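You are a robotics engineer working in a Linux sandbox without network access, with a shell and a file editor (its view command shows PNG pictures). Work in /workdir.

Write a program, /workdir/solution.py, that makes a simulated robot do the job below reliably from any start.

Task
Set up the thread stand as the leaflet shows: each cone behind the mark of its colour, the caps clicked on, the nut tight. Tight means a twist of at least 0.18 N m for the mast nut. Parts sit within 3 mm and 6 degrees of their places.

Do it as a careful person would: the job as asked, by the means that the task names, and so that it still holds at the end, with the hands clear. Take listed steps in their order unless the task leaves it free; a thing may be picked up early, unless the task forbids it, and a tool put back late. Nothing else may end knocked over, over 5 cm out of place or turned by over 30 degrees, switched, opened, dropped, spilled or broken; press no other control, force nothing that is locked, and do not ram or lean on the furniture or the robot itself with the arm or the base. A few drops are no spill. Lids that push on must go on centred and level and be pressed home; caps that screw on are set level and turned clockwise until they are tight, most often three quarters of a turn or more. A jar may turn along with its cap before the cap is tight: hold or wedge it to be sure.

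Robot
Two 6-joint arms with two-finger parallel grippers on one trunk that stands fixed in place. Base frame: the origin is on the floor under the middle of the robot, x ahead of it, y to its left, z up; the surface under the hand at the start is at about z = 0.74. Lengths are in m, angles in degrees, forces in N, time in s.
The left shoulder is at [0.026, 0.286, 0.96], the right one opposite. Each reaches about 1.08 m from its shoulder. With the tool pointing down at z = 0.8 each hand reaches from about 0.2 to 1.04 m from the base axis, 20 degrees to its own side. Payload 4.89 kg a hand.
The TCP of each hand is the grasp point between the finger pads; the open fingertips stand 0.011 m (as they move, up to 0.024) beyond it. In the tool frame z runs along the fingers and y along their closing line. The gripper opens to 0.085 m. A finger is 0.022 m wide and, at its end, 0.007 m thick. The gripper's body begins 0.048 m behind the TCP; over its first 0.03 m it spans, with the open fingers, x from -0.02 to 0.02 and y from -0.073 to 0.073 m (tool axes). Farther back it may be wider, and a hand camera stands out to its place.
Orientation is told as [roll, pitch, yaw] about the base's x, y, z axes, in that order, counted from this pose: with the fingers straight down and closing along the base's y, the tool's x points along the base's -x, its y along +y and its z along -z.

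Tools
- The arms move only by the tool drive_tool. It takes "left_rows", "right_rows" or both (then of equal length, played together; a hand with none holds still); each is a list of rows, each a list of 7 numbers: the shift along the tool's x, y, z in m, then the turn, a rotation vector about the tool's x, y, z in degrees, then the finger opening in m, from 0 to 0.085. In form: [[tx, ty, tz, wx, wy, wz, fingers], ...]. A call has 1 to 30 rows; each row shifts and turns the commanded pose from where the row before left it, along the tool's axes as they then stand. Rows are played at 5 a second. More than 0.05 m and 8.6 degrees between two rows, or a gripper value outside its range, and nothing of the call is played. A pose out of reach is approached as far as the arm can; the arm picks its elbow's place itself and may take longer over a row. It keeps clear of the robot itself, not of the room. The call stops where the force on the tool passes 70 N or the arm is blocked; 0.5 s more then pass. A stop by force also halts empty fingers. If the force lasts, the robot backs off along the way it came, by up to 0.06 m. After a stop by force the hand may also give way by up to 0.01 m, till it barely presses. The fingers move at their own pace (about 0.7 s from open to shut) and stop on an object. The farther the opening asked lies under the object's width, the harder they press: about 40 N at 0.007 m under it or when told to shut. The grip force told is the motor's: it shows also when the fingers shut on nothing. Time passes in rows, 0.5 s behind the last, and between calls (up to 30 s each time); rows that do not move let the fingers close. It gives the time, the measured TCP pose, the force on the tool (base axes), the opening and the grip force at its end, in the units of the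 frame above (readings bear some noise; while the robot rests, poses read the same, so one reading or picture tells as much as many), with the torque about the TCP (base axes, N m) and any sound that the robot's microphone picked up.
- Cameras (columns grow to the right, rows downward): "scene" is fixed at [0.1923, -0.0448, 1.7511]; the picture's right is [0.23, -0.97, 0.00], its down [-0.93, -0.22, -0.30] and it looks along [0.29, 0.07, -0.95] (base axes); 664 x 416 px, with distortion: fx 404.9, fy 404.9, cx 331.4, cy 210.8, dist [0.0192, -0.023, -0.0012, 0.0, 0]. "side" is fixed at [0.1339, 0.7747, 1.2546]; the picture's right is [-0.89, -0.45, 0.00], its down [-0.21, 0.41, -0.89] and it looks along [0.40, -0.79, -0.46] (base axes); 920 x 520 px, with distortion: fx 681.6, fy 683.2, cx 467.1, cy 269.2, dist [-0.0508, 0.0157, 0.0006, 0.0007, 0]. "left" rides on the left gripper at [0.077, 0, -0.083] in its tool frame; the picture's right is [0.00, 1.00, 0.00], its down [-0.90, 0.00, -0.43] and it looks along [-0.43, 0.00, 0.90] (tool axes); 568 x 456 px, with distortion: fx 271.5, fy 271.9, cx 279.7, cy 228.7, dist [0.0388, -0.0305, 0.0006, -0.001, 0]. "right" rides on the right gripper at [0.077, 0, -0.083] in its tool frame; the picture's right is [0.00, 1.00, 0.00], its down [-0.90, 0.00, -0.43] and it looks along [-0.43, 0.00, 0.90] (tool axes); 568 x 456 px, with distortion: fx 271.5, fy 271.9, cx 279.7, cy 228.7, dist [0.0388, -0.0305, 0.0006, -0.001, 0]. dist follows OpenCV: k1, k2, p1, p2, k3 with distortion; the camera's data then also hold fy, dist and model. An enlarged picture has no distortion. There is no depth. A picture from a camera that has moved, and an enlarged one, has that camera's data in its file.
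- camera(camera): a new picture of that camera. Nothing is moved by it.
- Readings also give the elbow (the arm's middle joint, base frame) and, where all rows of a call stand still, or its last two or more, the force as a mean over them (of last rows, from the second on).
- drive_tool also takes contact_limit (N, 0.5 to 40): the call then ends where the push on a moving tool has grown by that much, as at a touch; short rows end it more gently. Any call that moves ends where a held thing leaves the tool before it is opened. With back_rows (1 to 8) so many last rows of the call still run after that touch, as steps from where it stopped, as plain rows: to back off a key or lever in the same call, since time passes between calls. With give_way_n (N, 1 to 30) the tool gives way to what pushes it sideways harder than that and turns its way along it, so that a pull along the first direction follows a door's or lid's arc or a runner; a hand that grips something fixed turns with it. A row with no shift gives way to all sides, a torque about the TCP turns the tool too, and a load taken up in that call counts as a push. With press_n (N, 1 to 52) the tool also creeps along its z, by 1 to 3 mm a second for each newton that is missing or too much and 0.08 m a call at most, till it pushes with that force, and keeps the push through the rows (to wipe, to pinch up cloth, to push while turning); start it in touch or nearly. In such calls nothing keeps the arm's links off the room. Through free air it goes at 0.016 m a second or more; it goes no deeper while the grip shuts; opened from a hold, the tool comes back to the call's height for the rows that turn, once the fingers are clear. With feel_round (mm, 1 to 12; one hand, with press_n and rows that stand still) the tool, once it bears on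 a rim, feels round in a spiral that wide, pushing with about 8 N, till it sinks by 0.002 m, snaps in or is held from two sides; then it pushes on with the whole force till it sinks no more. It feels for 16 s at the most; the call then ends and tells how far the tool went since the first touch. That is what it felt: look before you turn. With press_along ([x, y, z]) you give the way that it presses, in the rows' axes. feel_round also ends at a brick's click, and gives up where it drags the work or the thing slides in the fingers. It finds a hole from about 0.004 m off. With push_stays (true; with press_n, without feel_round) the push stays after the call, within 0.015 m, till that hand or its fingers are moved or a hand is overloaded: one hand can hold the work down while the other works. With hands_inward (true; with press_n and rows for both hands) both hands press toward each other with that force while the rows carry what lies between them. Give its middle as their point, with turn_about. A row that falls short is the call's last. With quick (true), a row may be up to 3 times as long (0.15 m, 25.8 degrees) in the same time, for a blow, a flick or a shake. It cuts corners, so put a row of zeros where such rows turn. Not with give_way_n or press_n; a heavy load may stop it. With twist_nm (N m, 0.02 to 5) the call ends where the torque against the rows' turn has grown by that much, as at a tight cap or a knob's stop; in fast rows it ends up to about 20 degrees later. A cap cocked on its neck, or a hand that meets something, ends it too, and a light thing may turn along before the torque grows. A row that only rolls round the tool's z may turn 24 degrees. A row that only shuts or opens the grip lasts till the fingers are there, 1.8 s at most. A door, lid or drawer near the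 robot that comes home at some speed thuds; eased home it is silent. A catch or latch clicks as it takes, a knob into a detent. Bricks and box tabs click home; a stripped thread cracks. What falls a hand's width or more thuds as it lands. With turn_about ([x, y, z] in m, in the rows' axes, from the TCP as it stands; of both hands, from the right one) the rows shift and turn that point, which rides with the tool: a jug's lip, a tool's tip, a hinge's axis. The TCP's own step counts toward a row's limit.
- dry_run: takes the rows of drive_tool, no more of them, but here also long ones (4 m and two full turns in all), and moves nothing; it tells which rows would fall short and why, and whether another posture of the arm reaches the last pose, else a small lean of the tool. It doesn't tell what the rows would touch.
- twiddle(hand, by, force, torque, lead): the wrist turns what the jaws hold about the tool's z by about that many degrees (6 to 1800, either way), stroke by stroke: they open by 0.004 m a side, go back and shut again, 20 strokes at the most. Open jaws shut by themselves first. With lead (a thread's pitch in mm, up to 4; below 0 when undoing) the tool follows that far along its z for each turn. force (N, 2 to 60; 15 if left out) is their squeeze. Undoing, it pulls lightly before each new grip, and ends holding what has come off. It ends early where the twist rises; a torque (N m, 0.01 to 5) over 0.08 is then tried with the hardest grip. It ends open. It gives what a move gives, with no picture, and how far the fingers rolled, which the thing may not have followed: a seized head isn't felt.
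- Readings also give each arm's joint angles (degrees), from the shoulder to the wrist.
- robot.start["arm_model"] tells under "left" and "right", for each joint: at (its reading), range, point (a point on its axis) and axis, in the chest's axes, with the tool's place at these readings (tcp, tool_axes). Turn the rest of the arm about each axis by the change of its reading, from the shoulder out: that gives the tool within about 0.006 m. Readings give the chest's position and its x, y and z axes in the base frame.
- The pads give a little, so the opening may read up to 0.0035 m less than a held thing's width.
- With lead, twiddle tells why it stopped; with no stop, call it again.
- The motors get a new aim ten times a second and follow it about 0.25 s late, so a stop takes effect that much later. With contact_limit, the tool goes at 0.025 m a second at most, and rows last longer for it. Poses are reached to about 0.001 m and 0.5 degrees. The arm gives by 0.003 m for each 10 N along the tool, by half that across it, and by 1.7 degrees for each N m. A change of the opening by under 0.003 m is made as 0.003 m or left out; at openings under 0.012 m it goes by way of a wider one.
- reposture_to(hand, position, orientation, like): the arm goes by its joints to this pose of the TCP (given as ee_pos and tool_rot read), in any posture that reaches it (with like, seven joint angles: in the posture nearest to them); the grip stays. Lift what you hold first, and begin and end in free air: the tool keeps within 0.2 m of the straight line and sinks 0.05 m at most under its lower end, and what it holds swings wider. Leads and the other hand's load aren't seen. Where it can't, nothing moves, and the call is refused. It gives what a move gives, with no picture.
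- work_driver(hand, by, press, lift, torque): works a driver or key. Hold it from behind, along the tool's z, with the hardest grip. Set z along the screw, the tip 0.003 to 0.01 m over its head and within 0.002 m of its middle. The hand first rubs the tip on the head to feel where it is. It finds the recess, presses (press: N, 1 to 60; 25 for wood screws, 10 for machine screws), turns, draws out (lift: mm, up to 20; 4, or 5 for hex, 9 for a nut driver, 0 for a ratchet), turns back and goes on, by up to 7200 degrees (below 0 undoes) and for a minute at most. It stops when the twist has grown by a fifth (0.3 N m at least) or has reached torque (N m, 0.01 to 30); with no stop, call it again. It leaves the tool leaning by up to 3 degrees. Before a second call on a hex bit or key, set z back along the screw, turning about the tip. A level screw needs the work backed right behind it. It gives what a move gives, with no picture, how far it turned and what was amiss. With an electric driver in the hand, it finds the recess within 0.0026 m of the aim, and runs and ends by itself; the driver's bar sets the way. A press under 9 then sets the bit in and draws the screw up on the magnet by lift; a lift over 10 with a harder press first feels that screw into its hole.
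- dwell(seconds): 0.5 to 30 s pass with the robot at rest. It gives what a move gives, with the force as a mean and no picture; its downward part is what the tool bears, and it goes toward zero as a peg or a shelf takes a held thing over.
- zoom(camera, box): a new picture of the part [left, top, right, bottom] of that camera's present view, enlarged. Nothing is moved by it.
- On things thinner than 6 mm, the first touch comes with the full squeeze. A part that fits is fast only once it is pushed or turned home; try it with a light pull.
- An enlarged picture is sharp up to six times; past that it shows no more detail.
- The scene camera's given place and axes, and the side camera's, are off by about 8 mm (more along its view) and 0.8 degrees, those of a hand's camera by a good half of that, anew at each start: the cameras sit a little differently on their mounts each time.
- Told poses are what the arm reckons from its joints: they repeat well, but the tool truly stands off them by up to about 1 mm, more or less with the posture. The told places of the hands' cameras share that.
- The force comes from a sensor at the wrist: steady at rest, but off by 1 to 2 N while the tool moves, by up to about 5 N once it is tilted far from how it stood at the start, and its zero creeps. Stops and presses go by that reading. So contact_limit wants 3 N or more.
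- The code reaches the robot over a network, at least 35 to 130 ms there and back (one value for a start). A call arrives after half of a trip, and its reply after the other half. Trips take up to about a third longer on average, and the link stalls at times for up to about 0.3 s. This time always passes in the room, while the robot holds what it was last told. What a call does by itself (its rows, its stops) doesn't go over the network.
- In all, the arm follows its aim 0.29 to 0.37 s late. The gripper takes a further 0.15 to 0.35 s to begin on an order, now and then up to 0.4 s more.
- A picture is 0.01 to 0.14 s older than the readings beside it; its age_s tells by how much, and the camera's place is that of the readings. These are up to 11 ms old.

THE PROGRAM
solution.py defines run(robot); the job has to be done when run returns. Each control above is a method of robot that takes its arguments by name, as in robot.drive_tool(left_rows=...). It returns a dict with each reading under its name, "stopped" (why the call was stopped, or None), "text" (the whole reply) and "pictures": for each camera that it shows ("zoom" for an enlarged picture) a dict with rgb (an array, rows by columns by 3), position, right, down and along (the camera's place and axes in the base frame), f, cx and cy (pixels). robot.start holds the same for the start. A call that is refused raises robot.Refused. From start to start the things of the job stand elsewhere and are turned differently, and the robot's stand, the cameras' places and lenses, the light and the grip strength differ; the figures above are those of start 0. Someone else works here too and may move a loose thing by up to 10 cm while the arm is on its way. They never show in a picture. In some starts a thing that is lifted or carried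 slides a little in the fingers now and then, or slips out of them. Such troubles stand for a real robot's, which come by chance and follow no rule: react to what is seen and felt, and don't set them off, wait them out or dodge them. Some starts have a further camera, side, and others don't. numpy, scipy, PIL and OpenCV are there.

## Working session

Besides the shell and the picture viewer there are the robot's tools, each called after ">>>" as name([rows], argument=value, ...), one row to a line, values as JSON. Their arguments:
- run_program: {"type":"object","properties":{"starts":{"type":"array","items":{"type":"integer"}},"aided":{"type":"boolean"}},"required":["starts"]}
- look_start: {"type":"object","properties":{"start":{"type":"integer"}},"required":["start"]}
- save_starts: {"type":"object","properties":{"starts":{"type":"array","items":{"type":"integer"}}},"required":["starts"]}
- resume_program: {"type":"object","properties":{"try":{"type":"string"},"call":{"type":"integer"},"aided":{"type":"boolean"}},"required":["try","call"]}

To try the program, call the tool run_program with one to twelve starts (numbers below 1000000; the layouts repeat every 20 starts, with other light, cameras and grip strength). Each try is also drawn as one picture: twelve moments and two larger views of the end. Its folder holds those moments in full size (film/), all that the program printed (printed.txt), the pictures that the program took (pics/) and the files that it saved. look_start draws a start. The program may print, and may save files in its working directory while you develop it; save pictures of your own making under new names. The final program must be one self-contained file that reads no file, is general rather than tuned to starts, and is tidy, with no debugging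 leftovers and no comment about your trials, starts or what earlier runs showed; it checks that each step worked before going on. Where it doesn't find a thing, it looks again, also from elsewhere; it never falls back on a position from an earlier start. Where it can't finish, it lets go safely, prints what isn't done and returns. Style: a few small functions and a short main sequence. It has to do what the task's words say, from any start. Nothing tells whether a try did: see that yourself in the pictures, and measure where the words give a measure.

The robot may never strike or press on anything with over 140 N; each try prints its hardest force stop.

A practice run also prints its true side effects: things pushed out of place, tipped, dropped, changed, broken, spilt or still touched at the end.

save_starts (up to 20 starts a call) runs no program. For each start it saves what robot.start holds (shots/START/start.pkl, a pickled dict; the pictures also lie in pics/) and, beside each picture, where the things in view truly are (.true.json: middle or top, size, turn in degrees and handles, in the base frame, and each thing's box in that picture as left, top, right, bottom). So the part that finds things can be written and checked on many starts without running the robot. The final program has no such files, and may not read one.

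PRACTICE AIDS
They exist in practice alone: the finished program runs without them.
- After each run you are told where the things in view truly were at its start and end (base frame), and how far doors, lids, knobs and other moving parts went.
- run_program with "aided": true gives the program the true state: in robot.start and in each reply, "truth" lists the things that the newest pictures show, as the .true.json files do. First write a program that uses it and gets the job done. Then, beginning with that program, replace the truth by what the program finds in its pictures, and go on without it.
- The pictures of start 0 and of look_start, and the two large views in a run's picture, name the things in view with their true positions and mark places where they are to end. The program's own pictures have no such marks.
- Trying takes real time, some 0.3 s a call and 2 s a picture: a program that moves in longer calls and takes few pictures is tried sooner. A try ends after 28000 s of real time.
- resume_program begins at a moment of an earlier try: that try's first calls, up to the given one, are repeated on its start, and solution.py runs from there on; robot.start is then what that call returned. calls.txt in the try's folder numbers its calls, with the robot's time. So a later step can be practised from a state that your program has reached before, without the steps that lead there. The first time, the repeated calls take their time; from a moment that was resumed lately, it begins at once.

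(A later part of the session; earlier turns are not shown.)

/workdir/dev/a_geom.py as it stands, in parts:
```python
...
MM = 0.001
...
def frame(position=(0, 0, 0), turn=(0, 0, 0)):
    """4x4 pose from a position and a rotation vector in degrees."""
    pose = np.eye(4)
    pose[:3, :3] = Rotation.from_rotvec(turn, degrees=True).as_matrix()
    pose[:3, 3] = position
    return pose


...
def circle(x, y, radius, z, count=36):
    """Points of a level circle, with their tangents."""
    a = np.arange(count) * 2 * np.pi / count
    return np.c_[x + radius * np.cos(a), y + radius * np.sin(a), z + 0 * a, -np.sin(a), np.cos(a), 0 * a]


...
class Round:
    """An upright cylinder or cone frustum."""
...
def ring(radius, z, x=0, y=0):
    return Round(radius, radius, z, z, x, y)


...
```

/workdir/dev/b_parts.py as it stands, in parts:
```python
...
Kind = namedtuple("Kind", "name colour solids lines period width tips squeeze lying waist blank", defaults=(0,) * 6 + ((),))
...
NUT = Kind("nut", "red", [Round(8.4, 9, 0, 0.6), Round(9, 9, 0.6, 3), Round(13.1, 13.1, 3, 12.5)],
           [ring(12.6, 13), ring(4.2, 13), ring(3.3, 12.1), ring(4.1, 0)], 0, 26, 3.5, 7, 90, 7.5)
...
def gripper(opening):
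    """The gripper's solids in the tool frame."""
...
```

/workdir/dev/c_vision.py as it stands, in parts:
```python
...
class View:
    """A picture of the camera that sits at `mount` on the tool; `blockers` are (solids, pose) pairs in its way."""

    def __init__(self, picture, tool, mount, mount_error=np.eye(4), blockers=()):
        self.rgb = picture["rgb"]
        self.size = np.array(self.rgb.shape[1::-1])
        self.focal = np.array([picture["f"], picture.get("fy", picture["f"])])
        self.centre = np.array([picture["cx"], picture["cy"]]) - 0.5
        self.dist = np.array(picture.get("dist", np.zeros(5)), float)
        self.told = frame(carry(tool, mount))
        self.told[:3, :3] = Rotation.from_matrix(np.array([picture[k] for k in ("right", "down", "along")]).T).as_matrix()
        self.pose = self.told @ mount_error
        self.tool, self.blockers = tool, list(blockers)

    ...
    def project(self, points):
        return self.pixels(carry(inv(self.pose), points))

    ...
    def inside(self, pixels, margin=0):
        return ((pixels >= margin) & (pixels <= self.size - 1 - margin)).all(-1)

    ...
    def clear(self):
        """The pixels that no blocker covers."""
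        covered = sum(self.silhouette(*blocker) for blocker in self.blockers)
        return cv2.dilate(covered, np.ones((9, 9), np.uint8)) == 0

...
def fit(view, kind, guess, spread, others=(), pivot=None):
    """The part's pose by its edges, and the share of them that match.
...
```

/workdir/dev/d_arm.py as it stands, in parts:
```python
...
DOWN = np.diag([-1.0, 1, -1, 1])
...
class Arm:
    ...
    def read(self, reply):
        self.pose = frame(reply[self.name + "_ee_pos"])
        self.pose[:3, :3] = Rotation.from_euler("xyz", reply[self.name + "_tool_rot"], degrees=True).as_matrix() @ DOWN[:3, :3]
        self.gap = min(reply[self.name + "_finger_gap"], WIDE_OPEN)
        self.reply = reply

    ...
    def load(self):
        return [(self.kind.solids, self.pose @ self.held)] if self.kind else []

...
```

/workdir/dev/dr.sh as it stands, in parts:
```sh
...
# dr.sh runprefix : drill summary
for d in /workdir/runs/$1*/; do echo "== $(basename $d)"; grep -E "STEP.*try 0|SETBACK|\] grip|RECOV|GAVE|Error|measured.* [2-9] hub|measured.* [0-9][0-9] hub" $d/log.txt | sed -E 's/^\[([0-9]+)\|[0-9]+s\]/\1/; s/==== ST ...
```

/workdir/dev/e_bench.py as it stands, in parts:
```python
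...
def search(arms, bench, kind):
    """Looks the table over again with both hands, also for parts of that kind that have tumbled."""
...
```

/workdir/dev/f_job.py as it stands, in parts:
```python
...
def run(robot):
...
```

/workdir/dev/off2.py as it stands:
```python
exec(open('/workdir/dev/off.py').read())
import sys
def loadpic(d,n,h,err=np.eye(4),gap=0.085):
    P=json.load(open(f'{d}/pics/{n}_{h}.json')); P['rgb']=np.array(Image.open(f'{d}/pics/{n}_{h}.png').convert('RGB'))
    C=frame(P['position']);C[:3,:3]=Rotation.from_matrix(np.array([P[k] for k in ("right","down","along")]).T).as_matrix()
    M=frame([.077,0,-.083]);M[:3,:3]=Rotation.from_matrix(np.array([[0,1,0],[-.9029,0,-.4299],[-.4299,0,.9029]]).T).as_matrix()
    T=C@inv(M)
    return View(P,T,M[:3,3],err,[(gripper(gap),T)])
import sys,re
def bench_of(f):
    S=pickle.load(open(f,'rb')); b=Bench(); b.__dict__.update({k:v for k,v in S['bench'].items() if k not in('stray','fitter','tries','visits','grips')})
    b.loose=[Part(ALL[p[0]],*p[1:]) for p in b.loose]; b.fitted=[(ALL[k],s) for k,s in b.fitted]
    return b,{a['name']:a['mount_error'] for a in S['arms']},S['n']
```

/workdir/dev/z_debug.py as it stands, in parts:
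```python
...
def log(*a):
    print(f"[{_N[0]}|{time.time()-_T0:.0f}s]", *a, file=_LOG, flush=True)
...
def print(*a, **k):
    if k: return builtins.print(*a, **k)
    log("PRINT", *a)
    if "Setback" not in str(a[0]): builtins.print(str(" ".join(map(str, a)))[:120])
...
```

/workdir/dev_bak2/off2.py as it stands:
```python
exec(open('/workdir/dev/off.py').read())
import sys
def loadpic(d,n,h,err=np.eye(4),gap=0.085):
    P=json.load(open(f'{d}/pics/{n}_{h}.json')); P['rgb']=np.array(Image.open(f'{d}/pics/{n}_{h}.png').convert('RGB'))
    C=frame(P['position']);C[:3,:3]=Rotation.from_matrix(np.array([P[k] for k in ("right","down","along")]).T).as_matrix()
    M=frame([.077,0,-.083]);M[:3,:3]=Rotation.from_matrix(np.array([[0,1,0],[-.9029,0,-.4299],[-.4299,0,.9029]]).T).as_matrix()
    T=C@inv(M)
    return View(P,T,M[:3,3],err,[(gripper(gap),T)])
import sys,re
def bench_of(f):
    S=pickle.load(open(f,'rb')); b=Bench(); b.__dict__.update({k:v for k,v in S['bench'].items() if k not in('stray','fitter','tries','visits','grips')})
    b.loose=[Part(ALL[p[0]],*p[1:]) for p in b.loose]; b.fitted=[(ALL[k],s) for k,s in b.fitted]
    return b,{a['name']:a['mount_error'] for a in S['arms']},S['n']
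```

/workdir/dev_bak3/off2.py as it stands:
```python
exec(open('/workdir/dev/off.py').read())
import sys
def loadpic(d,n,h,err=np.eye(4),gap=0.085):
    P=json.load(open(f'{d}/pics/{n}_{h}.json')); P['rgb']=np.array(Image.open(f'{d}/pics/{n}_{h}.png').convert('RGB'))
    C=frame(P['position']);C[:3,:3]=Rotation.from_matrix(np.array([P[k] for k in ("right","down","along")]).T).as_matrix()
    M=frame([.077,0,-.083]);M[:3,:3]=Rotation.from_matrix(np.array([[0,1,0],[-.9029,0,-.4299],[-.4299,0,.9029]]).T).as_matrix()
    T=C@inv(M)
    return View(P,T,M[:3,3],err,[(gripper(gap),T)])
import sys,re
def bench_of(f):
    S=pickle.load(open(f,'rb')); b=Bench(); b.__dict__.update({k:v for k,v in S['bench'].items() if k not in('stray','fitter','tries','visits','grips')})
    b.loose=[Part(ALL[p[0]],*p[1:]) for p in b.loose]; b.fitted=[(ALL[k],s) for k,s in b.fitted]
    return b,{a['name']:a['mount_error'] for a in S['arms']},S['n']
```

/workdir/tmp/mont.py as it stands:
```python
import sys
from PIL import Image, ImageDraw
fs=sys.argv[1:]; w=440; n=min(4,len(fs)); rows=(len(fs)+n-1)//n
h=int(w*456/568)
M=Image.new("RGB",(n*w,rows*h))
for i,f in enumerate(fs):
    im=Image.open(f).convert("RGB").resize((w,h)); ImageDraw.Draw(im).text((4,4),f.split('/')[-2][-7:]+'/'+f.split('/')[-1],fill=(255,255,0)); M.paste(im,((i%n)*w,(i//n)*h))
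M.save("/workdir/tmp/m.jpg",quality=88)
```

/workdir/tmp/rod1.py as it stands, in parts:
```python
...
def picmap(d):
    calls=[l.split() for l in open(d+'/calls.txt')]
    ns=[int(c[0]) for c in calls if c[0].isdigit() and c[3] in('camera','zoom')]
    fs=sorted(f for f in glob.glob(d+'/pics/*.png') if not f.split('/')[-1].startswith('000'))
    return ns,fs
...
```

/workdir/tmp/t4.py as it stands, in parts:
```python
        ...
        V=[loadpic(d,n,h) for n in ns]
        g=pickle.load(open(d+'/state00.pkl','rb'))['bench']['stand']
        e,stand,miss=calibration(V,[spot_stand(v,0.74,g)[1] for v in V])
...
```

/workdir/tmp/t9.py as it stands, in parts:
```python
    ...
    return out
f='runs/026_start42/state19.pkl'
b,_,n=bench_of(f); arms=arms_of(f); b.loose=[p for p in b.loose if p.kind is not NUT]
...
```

```bash
cd /workdir; d=runs/032_start75; python3 - <<'EOF'
exec(open('/workdir/tmp/rod1.py').read().split("if __name__")[0])
d='/workdir/runs/032_start75'; ns,fs=picmap(d); m=dict(zip(ns,fs))
import subprocess
subprocess.run(['python3','/workdir/tmp/mont.py',m[540] if 540 in m else m[max(n for n in ns if n<544)],m[616],m[619],m[585],d+'/f619nut.jpg',d+'/f628nut.jpg',m[628],d+'/f629stu.jpg'])
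EOF
awk '{split($1,x,/[\[|]/); n=x[2]+0} n>=629&&n<=632' $d/log.txt | cut -c1-200
```

```text
[629|1337s] fit stud share 0.96 (586.0,-80.9,950.6|[  0.2  -0.7 -77.4]) d (0.5,0.5,0.1|[ 0.5 -0.4 -0.2])
[630|1338s]    drive r 4  t 940.1 [0.5857, -0.0812, 0.996] [-0.1, -0.4, -77.5] F [0.7, 0.5, 0.5] gap 0.0269 35.1 Tq [-0.07, 0.13, 0.02]  
[630|1338s]       off goal [-0.3 -0.1  0.6] [-0.1  0.  -0.2]
[631|1339s]    drive r 3  t 941.3 [0.5868, -0.0802, 0.9833] [-0.1, -0.4, -77.6] F [0.1, 0.4, 1.1] gap 0.0269 34.8 Tq [-0.05, 0.02, 0.04]  
[631|1339s]       off goal [ 0.8  0.8 -0.1] [-0.   0.  -0.1]
[632|1342s]    drive r 1 {'contact_limit': 4} t 942.6 [0.5863, -0.0804, 0.9682] [-0.1, -0.4, -77.6] F [0.6, 0.4, 0.7] gap 0.0269 35.4 Tq [-0.05, 0.1, 0.02]  
[632|1342s] SETBACK the nut missed the stud
[632|1342s] PRINT Setback: the nut missed the stud
```

View /workdir/tmp/m.jpg

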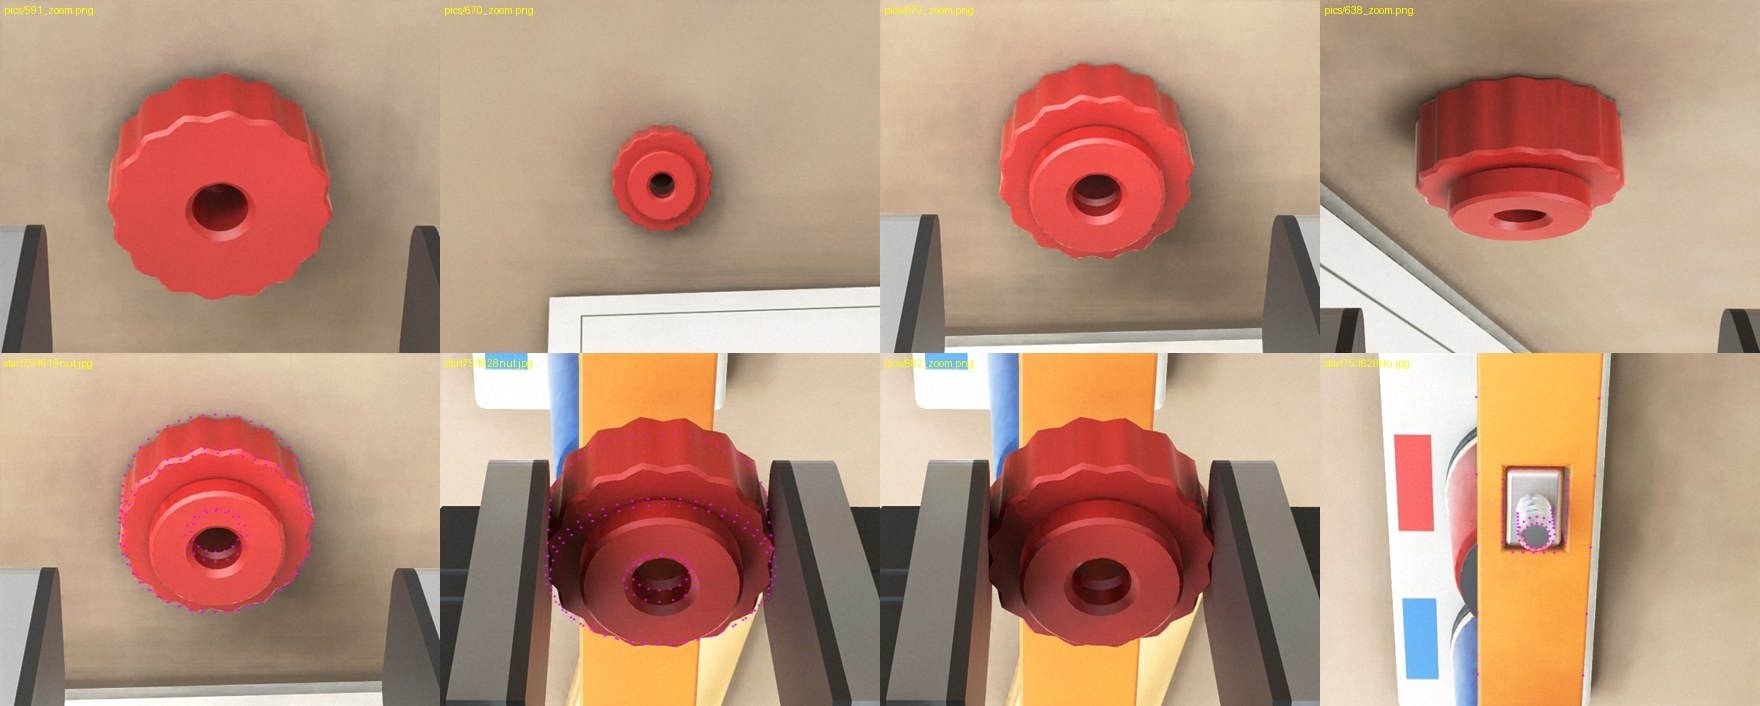

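```bash
cd /workdir; cat > tmp/nut1.py <<'EOF'
exec(open('/workdir/tmp/rod1.py').read().split("if __name__")[0])
d='/workdir/runs/032_start75'; ns,fs=picmap(d); m=dict(zip(ns,fs))
b,errs,_=bench_of(d+'/state19_1.pkl')
def zv(n,h='right',gap=0.038):
    f=m[n]; P=json.load(open(f[:-4]+'.json')); P['rgb']=np.array(Image.open(f).convert('RGB'))
    # tool pose from the log
    L=[l for l in open(d+'/log.txt') if ' drive '+h[0] in l and int(l[1:].split('|')[0])<n][-1]
    pos,rot=[eval(x) for x in re.findall(r'\[[-0-9., e]+\]',L.split(' t ')[1])[:2]]
    T=frame(pos); T[:3,:3]=Rotation.from_euler('xyz',rot,degrees=True).as_matrix()@DOWN[:3,:3]
    S=pickle.load(open(d+'/state19_1.pkl','rb')); a=[a for a in S['arms'] if a['name']==h][0]
    return View(P,T,a['mount'][:3,3],errs[h],[(gripper(gap),T)])
if __name__=='__main__':
  ims=[]
  for n in (616,619,585):
    v=zv(n); im=cv2.resize(v.rgb,None,fx=1.5,fy=1.5,interpolation=cv2.INTER_CUBIC); c=np.array([.7968,-.2410])
    for r,z,col in ((13.1,0.5,(0,255,0)),(13.1,10,(0,255,0)),(9,10,(255,255,0)),(9,12.4,(0,255,255)),(8.4,13,(255,255,255)),(4.1,13,(255,255,255))):
        for u in v.project(circle(*c,r*MM,b.table+z*MM,40)[:,:3]): cv2.circle(im,tuple(int((x+.5)*1.5*16) for x in u),16,col,-1,cv2.LINE_AA,4)
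    u=v.project(np.array([[*c,b.table+.006]]))[0]*1.5; x,y=np.int32(u); R=260
    ims.append(np.pad(im,((R,R),(R,R),(0,0)))[y:y+2*R,x:x+2*R])
  print(b.table); Image.fromarray(np.hstack(ims)).save('/workdir/tmp/m.jpg',quality=92)
EOF
python3 tmp/nut1.py
```

```text
0.7401941940066352
```

View /workdir/tmp/m.jpg

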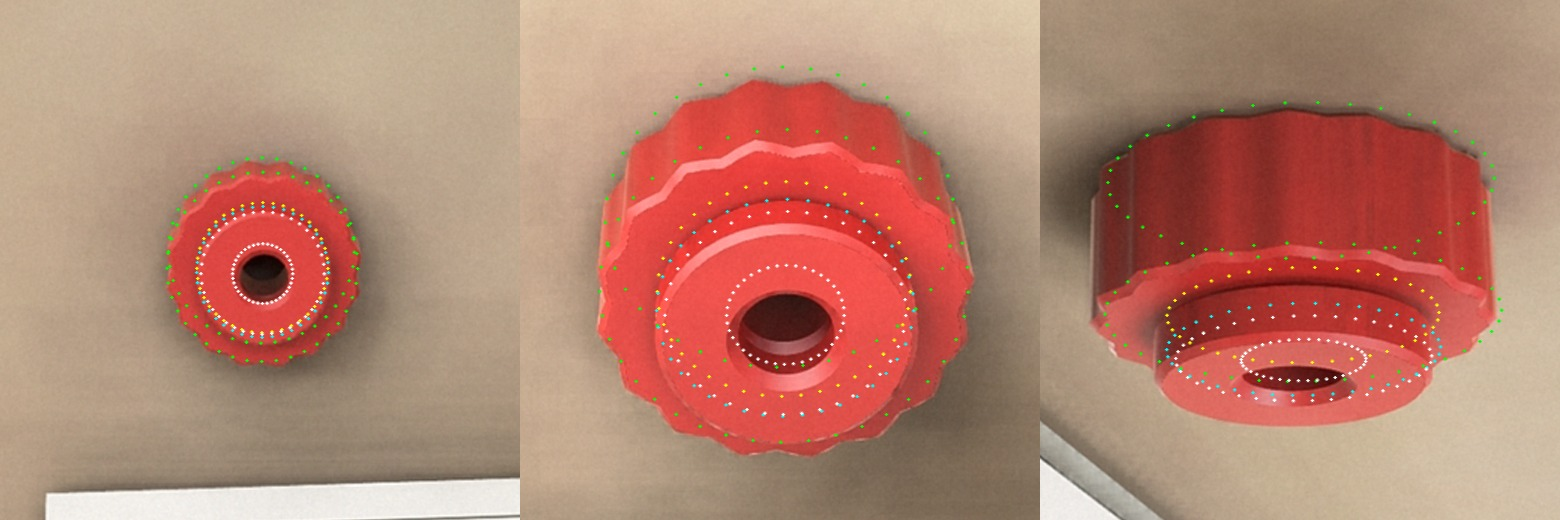

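```bash
cd /workdir; cat > tmp/nut2.py <<'EOF'
exec(open('/workdir/tmp/nut1.py').read().split("if __name__=='__main__'")[0])
from scipy.optimize import minimize
def mk(boss,H,r=13.1): return Kind("nut","red",[Round(8.4,9,0,0.6),Round(9,9,0.6,boss),Round(r-.6,r,boss,boss+.6),Round(r,r,boss+.6,H-0.5)],[ring(r-.5,H),ring(4.2,H),ring(3.3,H-.9),ring(4.1,0),ring(3.2,.9)],0,26,3.5,7,90,7.5)
down=[zv(n) for n in (616,619,585,622,579)]
ups=[n for n in ns if n<544][-2:]; up=[zv(n) for n in ups]
for boss in (3,4,4.5,5):
  for H in (13,14,14.5,15,16):
    K=mk(boss,H); sd=(1,1,.05,.05,.05,.01)
    a=[fit(v,K,frame([.7963,-.241,b.table+H*MM],(180,0,0)),sd) for v in down]
    u=[fit(v,K,frame([.7963,-.241,b.table]),sd)[1] for v in down]
    print(boss,H,'down',np.round([s for _,s in a],2),'spread',np.round(np.ptp([p[:2,3] for p,_ in a],0)*1000,1),'as up',np.round(u,2))
EOF
python3 tmp/nut2.py
```

```text
3 13 down [0.69 0.74 0.71 0.71 0.75] spread [0.8 1.3] as up [0.76 0.84 0.71 0.88 0.79]
3 14 down [0.74 0.76 0.71 0.83 0.82] spread [0.6 0.3] as up [0.8  0.73 0.6  0.71 0.7 ]
3 14.5 down [0.76 0.76 0.8  0.79 0.81] spread [0.4 0.7] as up [0.81 0.6  0.61 0.64 0.68]
3 15 down [0.72 0.75 0.73 0.79 0.75] spread [0.3 0.9] as up [0.77 0.66 0.69 0.72 0.64]
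3 16 down [0.76 0.68 0.75 0.63 0.67] spread [0.3 3.3] as up [0.71 0.62 0.54 0.66 0.73]
4 13 down [0.72 0.61 0.66 0.62 0.67] spread [1.4 1.8] as up [0.77 0.79 0.64 0.78 0.83]
4 14 down [0.75 0.73 0.85 0.77 0.77] spread [0.8 2. ] as up [0.81 0.82 0.54 0.77 0.74]
4 14.5 down [0.75 0.8  0.95 0.81 0.86] spread [0.7 0.9] as up [0.77 0.71 0.62 0.74 0.67]
4 15 down [0.77 0.85 0.9  0.86 0.86] spread [0.5 0.8] as up [0.79 0.68 0.56 0.71 0.68]
4 16 down [0.77 0.8  0.85 0.81 0.83] spread [0.3 3.2] as up [0.74 0.73 0.54 0.66 0.66]
4.5 13 down [0.71 0.7  0.66 0.69 0.64] spread [1.3 1.7] as up [0.75 0.75 0.67 0.77 0.75]
4.5 14 down [0.73 0.67 0.83 0.78 0.71] spread [0.8 2. ] as up [0.76 0.77 0.59 0.78 0.75]
4.5 14.5 down [0.74 0.81 0.88 0.78 0.76] spread [0.7 1. ] as up [0.78 0.74 0.65 0.77 0.67]
4.5 15 down [0.73 0.78 0.85 0.81 0.83] spread [0.6 0.4] as up [0.78 0.69 0.6  0.7  0.68]
4.5 16 down [0.78 0.76 0.66 0.78 0.89] spread [0.3 1.8] as up [0.78 0.7  0.58 0.7  0.64]
5 13 down [0.7  0.7  0.79 0.71 0.67] spread [1.6 0.5] as up [0.69 0.71 0.66 0.71 0.7 ]
5 14 down [0.67 0.72 0.76 0.74 0.69] spread [1. 2.] as up [0.76 0.77 0.53 0.78 0.75]
5 14.5 down [0.66 0.72 0.85 0.78 0.73] spread [0.8 0.9] as up [0.79 0.74 0.63 0.74 0.72]
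5 15 down [0.7  0.77 0.79 0.75 0.77] spread [0.7 0.8] as up [0.77 0.68 0.57 0.72 0.66]
5 16 down [0.69 0.74 0.7  0.77 0.79] spread [0.3 0.8] as up [0.82 0.67 0.58 0.67 0.69]
```

```bash
cd /workdir; cat > tmp/nut3.py <<'EOF'
exec(open('/workdir/tmp/rod1.py').read().split("if __name__")[0])
def mk(boss,H,r=13.1): return Kind("nut","red",[Round(8.4,9,0,0.6),Round(9,9,0.6,boss),Round(r-.6,r,boss,boss+.6),Round(r,r,boss+.6,H-0.5)],[ring(r-.5,H),ring(4.2,H),ring(3.3,H-.9),ring(4.1,0),ring(3.2,.9)],0,26,3.5,7,90,7.5)
def zoomview(d,n,m,h,S,gap):
    f=m[n]; P=json.load(open(f[:-4]+'.json')); P['rgb']=np.array(Image.open(f).convert('RGB'))
    L=[l for l in open(d+'/log.txt') if ' drive '+h[0] in l and int(l[1:].split('|')[0])<n][-1]
    pos,rot=[eval(x) for x in re.findall(r'\[[-0-9., e]+\]',L.split(' t ')[1])[:2]]
    T=frame(pos); T[:3,:3]=Rotation.from_euler('xyz',rot,degrees=True).as_matrix()@DOWN[:3,:3]
    a=[a for a in S['arms'] if a['name']==h][0]
    return View(P,T,a['mount'][:3,3],a['mount_error'],[(gripper(gap),T)])
if __name__=='__main__':
 for d in sorted(glob.glob('/workdir/runs/032_*')):
    L=open(d+'/log.txt').read(); L=L[L.index('STEP 19'):]; h=re.search(r'> pick (\w+)',L).group(1)
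    S=pickle.load(open(d+'/state19.pkl','rb')); ns,fs=picmap(d); m=dict(zip(ns,fs)); out=[]
    for n,xyz in re.findall(r'\[(\d+)\|\d+s\] measured nut \d+ hub \[(.*?)\]',L)[:2]:
        v=zoomview(d,int(n),m,h,S,0.038); x,y,_=np.array(xyz.split(),float)*MM; z=S['bench']['table']; K=mk(4,15); sd=(2,2,.7,.1,.1,.01)
        o=fit(v,NUT,frame([x,y,z]),sd); u=fit(v,K,frame([x,y,z]),sd); w=fit(v,K,frame([x,y,z+.015],(180,0,0)),(2,2,1,1,1,2))
        out.append(f"old {o[1]:.2f} dz{(o[0][2,3]-z)*1e3:4.1f} new {u[1]:.2f} dz{(u[0][2,3]-z)*1e3:4.1f} flipped {w[1]:.2f}")
    print(d[-2:],' | '.join(out))
EOF
python3 tmp/nut3.py; d=runs/032_start77; awk '{split($1,x,/[\[|]/); n=x[2]+0} n>=459&&n<=572' $d/log.txt | grep -E "STOP|SETB|\] grip|measured|> p|^\[(490|491)\|" | sed -E 's/  */ /g; s/, /,/g; s/\|[0-9]+s//; s/ t [0-9.]+//; s/Tq \[[^]]*\]//' | cut -c1-210 | head -40
```

```text
72 old 0.72 dz 0.0 new 0.81 dz 0.1 flipped 0.57 | old 0.68 dz 0.2 new 0.76 dz-0.1 flipped 0.61
73 old 0.77 dz-0.2 new 0.82 dz-0.0 flipped 0.68 | old 0.83 dz 0.2 new 0.83 dz-0.4 flipped 0.78
74 old 0.83 dz 0.1 new 0.83 dz-0.1 flipped 0.67 | old 0.84 dz 0.4 new 0.79 dz-0.1 flipped 0.79
75 old 0.75 dz 0.5 new 0.73 dz 0.5 flipped 0.56 | old 0.80 dz 1.5 new 0.83 dz 0.6 flipped 0.57
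76 old 0.79 dz 0.1 new 0.76 dz-0.1 flipped 0.71 | old 0.80 dz 0.6 new 0.77 dz 0.0 flipped 0.63
77 old 0.87 dz 0.1 new 0.86 dz 0.0 flipped 0.72 | old 0.82 dz 0.5 new 0.83 dz 0.1 flipped 0.74
78 old 0.77 dz 0.2 new 0.80 dz-0.1 flipped 0.61 | old 0.74 dz 0.6 new 0.82 dz 0.2 flipped 0.74
79 old 0.80 dz 0.6 new 0.80 dz 0.3 flipped 0.59 | old 0.80 dz 1.4 new 0.77 dz 0.4 flipped 0.64
86 old 0.78 dz-0.0 new 0.83 dz 0.1 flipped 0.67 | old 0.77 dz 0.7 new 0.81 dz 0.2 flipped 0.60
89 old 0.81 dz-0.0 new 0.81 dz 0.1 flipped 0.62 | old 0.83 dz 0.6 new 0.82 dz-0.3 flipped 0.78
[461] drive r 30 [0.545,-0.4163,0.9906] [0.0,0.0,88.2] F [-0.2,0.1,-0.2] gap 0.0 15.4  STOP stopped in row 5 (right hand): the held thing left the tool; the commanded pose is now the measured one
[461] SETBACK the mast rod left the fingers
[490] drive r 3 [0.4203,-0.4798,1.0993] [0.1,-0.1,0.1] F [0.0,0.4,0.0] gap 0.0851 0.1  
[490] off goal [ 0.3 0.2 -0.7] [ 0.1 -0.1 0.1]
[490] > take mast rod
[490] > pick left mast rod mast rod
[491] drive l 17 [0.7448,0.5507,0.9578] [0.4,0.0,4.2] F [-0.6,0.7,0.4] gap 0.0851 0.1  STOP the left forearm leant on something,up to 93 N / hardest press of base,trunk or arm so far: 47 N / stops so far: 1 / s
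[491] SETBACK the left arm was held up
[491] PRINT Setback: the left arm was held up
[519] > pick right mast rod mast rod
[522] SETBACK no mast rod where it seemed to be
[551] > pick right mast rod mast rod
[554] measured mast rod 19 hub [ 545.7 -465.1 760. ] tilt 105.8 head -88.8 
[555] grip [-89.02 55. 0.03] crowd 111 1.1s
[557] measured mast rod 5 hub [ 547.5 -442. 795.9] tilt 177.7 head 26.6 
[558] grip [-101.78 55. 0.03] crowd 346 0.5s
[560] measured mast rod 3 hub [ 543.2 -435.8 798.3] tilt 0.1 head 115.5 
[561] grip [86.73 0. 0.03] crowd 389 0.3s
[563] measured mast rod 3 hub [ 543.6 -435.3 798.2] tilt 0.0 head 29.1 
[570] SETBACK the mast rod has turned in the fingers
[572] > put_down right 
```

```bash
cd /workdir; d=runs/032_start77; grep -E "^\[491\|" $d/log.txt | head -1 | cut -c100-600; grep -E "STEP 17" $d/log.txt | cut -c1-200; grep -l "leant on" runs/*/log.txt; python3 - <<'EOF'
exec(open('/workdir/tmp/rod1.py').read().split("if __name__")[0])
d='/workdir/runs/032_start77'; ns,fs=picmap(d); m=dict(zip(ns,fs))
import subprocess
w=[n for n in ns if 461<n<491][:5]
subprocess.run(['python3','/workdir/tmp/mont.py',d+'/pics/000_scene.png',*glob.glob(d+'/pics/000_side.png'),*[m[n] for n in w[:3]]])
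print(os.listdir(d+'/film'))
EOF
```

```text
.0851 0.1 Tq [-0.1, -0.09, 0.01] STOP the left forearm leant on something, up to 93 N / hardest press of base, trunk or arm so far: 47 N / stops so far: 1 / stopped in row 13 (left hand): the arm was blocked; the commanded pose is now the measured one
[451|918s] ==== STEP 17 mast rod try 0 loose: gui33,1 rac55,-39 nut67,-30
[463|932s] ==== STEP 17 mast rod try 1 loose: gui33,1 rac55,-39 nut67,-30
[493|975s] ==== STEP 17 mast rod try 2 loose: mas78,58L rac55,-39 mas55,-45L nut67,-30 gui33,1
[526|1026s] ==== STEP 17 mast rod try 3 loose: mas102,61L nut67,-30 gui33,1 rac55,-39
[572|1094s] ==== STEP 17 mast rod try 4 loose: mas102,61L gui33,1 rac55,-39 nut67,-30
runs/032_start77/log.txt
['02_75s.png', '06_418s.png', '07_577s.png', '09_887s.png', '00_0s.png', '11_1169s.png', '08_754s.png', '04_184s.png', '01_39s.png', '10_1042s.png', '05_260s.png', '03_126s.png']
```

View /workdir/tmp/m.jpg

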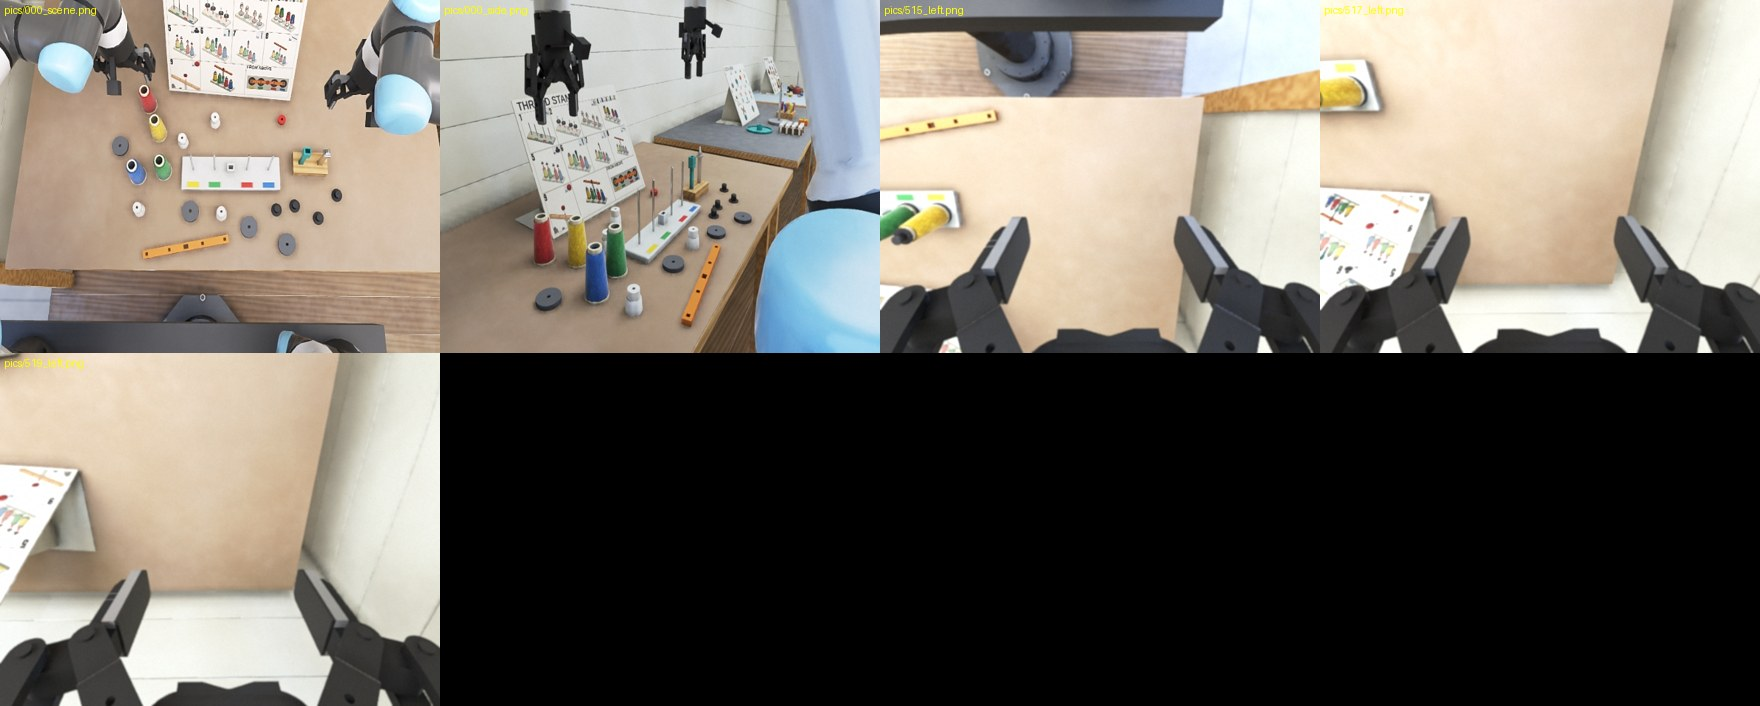

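```bash
cd /workdir; cat > tmp/mos.py <<'EOF'
exec(open('/workdir/tmp/rod1.py').read().split("if __name__")[0])
ims=[]
xs,ys=np.arange(1.3,0.1,-0.005),np.arange(0.9,-0.9,-0.005)
G=np.stack(np.meshgrid(xs,ys,[0.74],indexing='ij'),-1)[:,:,0]
for s in range(60,80):
    d=glob.glob(f'/workdir/runs/03[12]_start{s}')[0]; b,errs,n0=bench_of(d+'/state00.pkl'); ns,fs=picmap(d)
    best=np.full(G.shape[:2],9.); im=np.zeros(G.shape,np.uint8)
    for n,f in zip(ns,fs):
        k,h=f.split('/')[-1][:-4].split('_')[:2]
        if n<=n0 and h in errs:
            v=loadpic(d,k,h,errs[h])
            if abs(v.tool[2,3]-1.1)>0.01: continue
            px=np.round(v.project(G)).astype(int); ok=v.inside(px); u,w=np.moveaxis(np.clip(px,0,v.size-1),-1,0); ok&=v.clear[w,u]
            dist=np.linalg.norm(G-v.eye,axis=-1); t=ok&(dist<best); im[t]=v.rgb[w,u][t]; best[t]=dist[t]
    for y in (-0.6,0.6): im[::4,int((0.9-y)/0.005)]=(255,0,0)
    im[int((1.3-1.0)/0.005),::4]=(255,0,0); cv2.putText(im,str(s),(3,14),0,0.5,(255,255,0),1); ims.append(im)
Image.fromarray(np.vstack([np.hstack(ims[i:i+5]) for i in range(0,20,5)])).save('/workdir/tmp/m.jpg',quality=88)
EOF
python3 tmp/mos.py
```

```text
(no output)
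```

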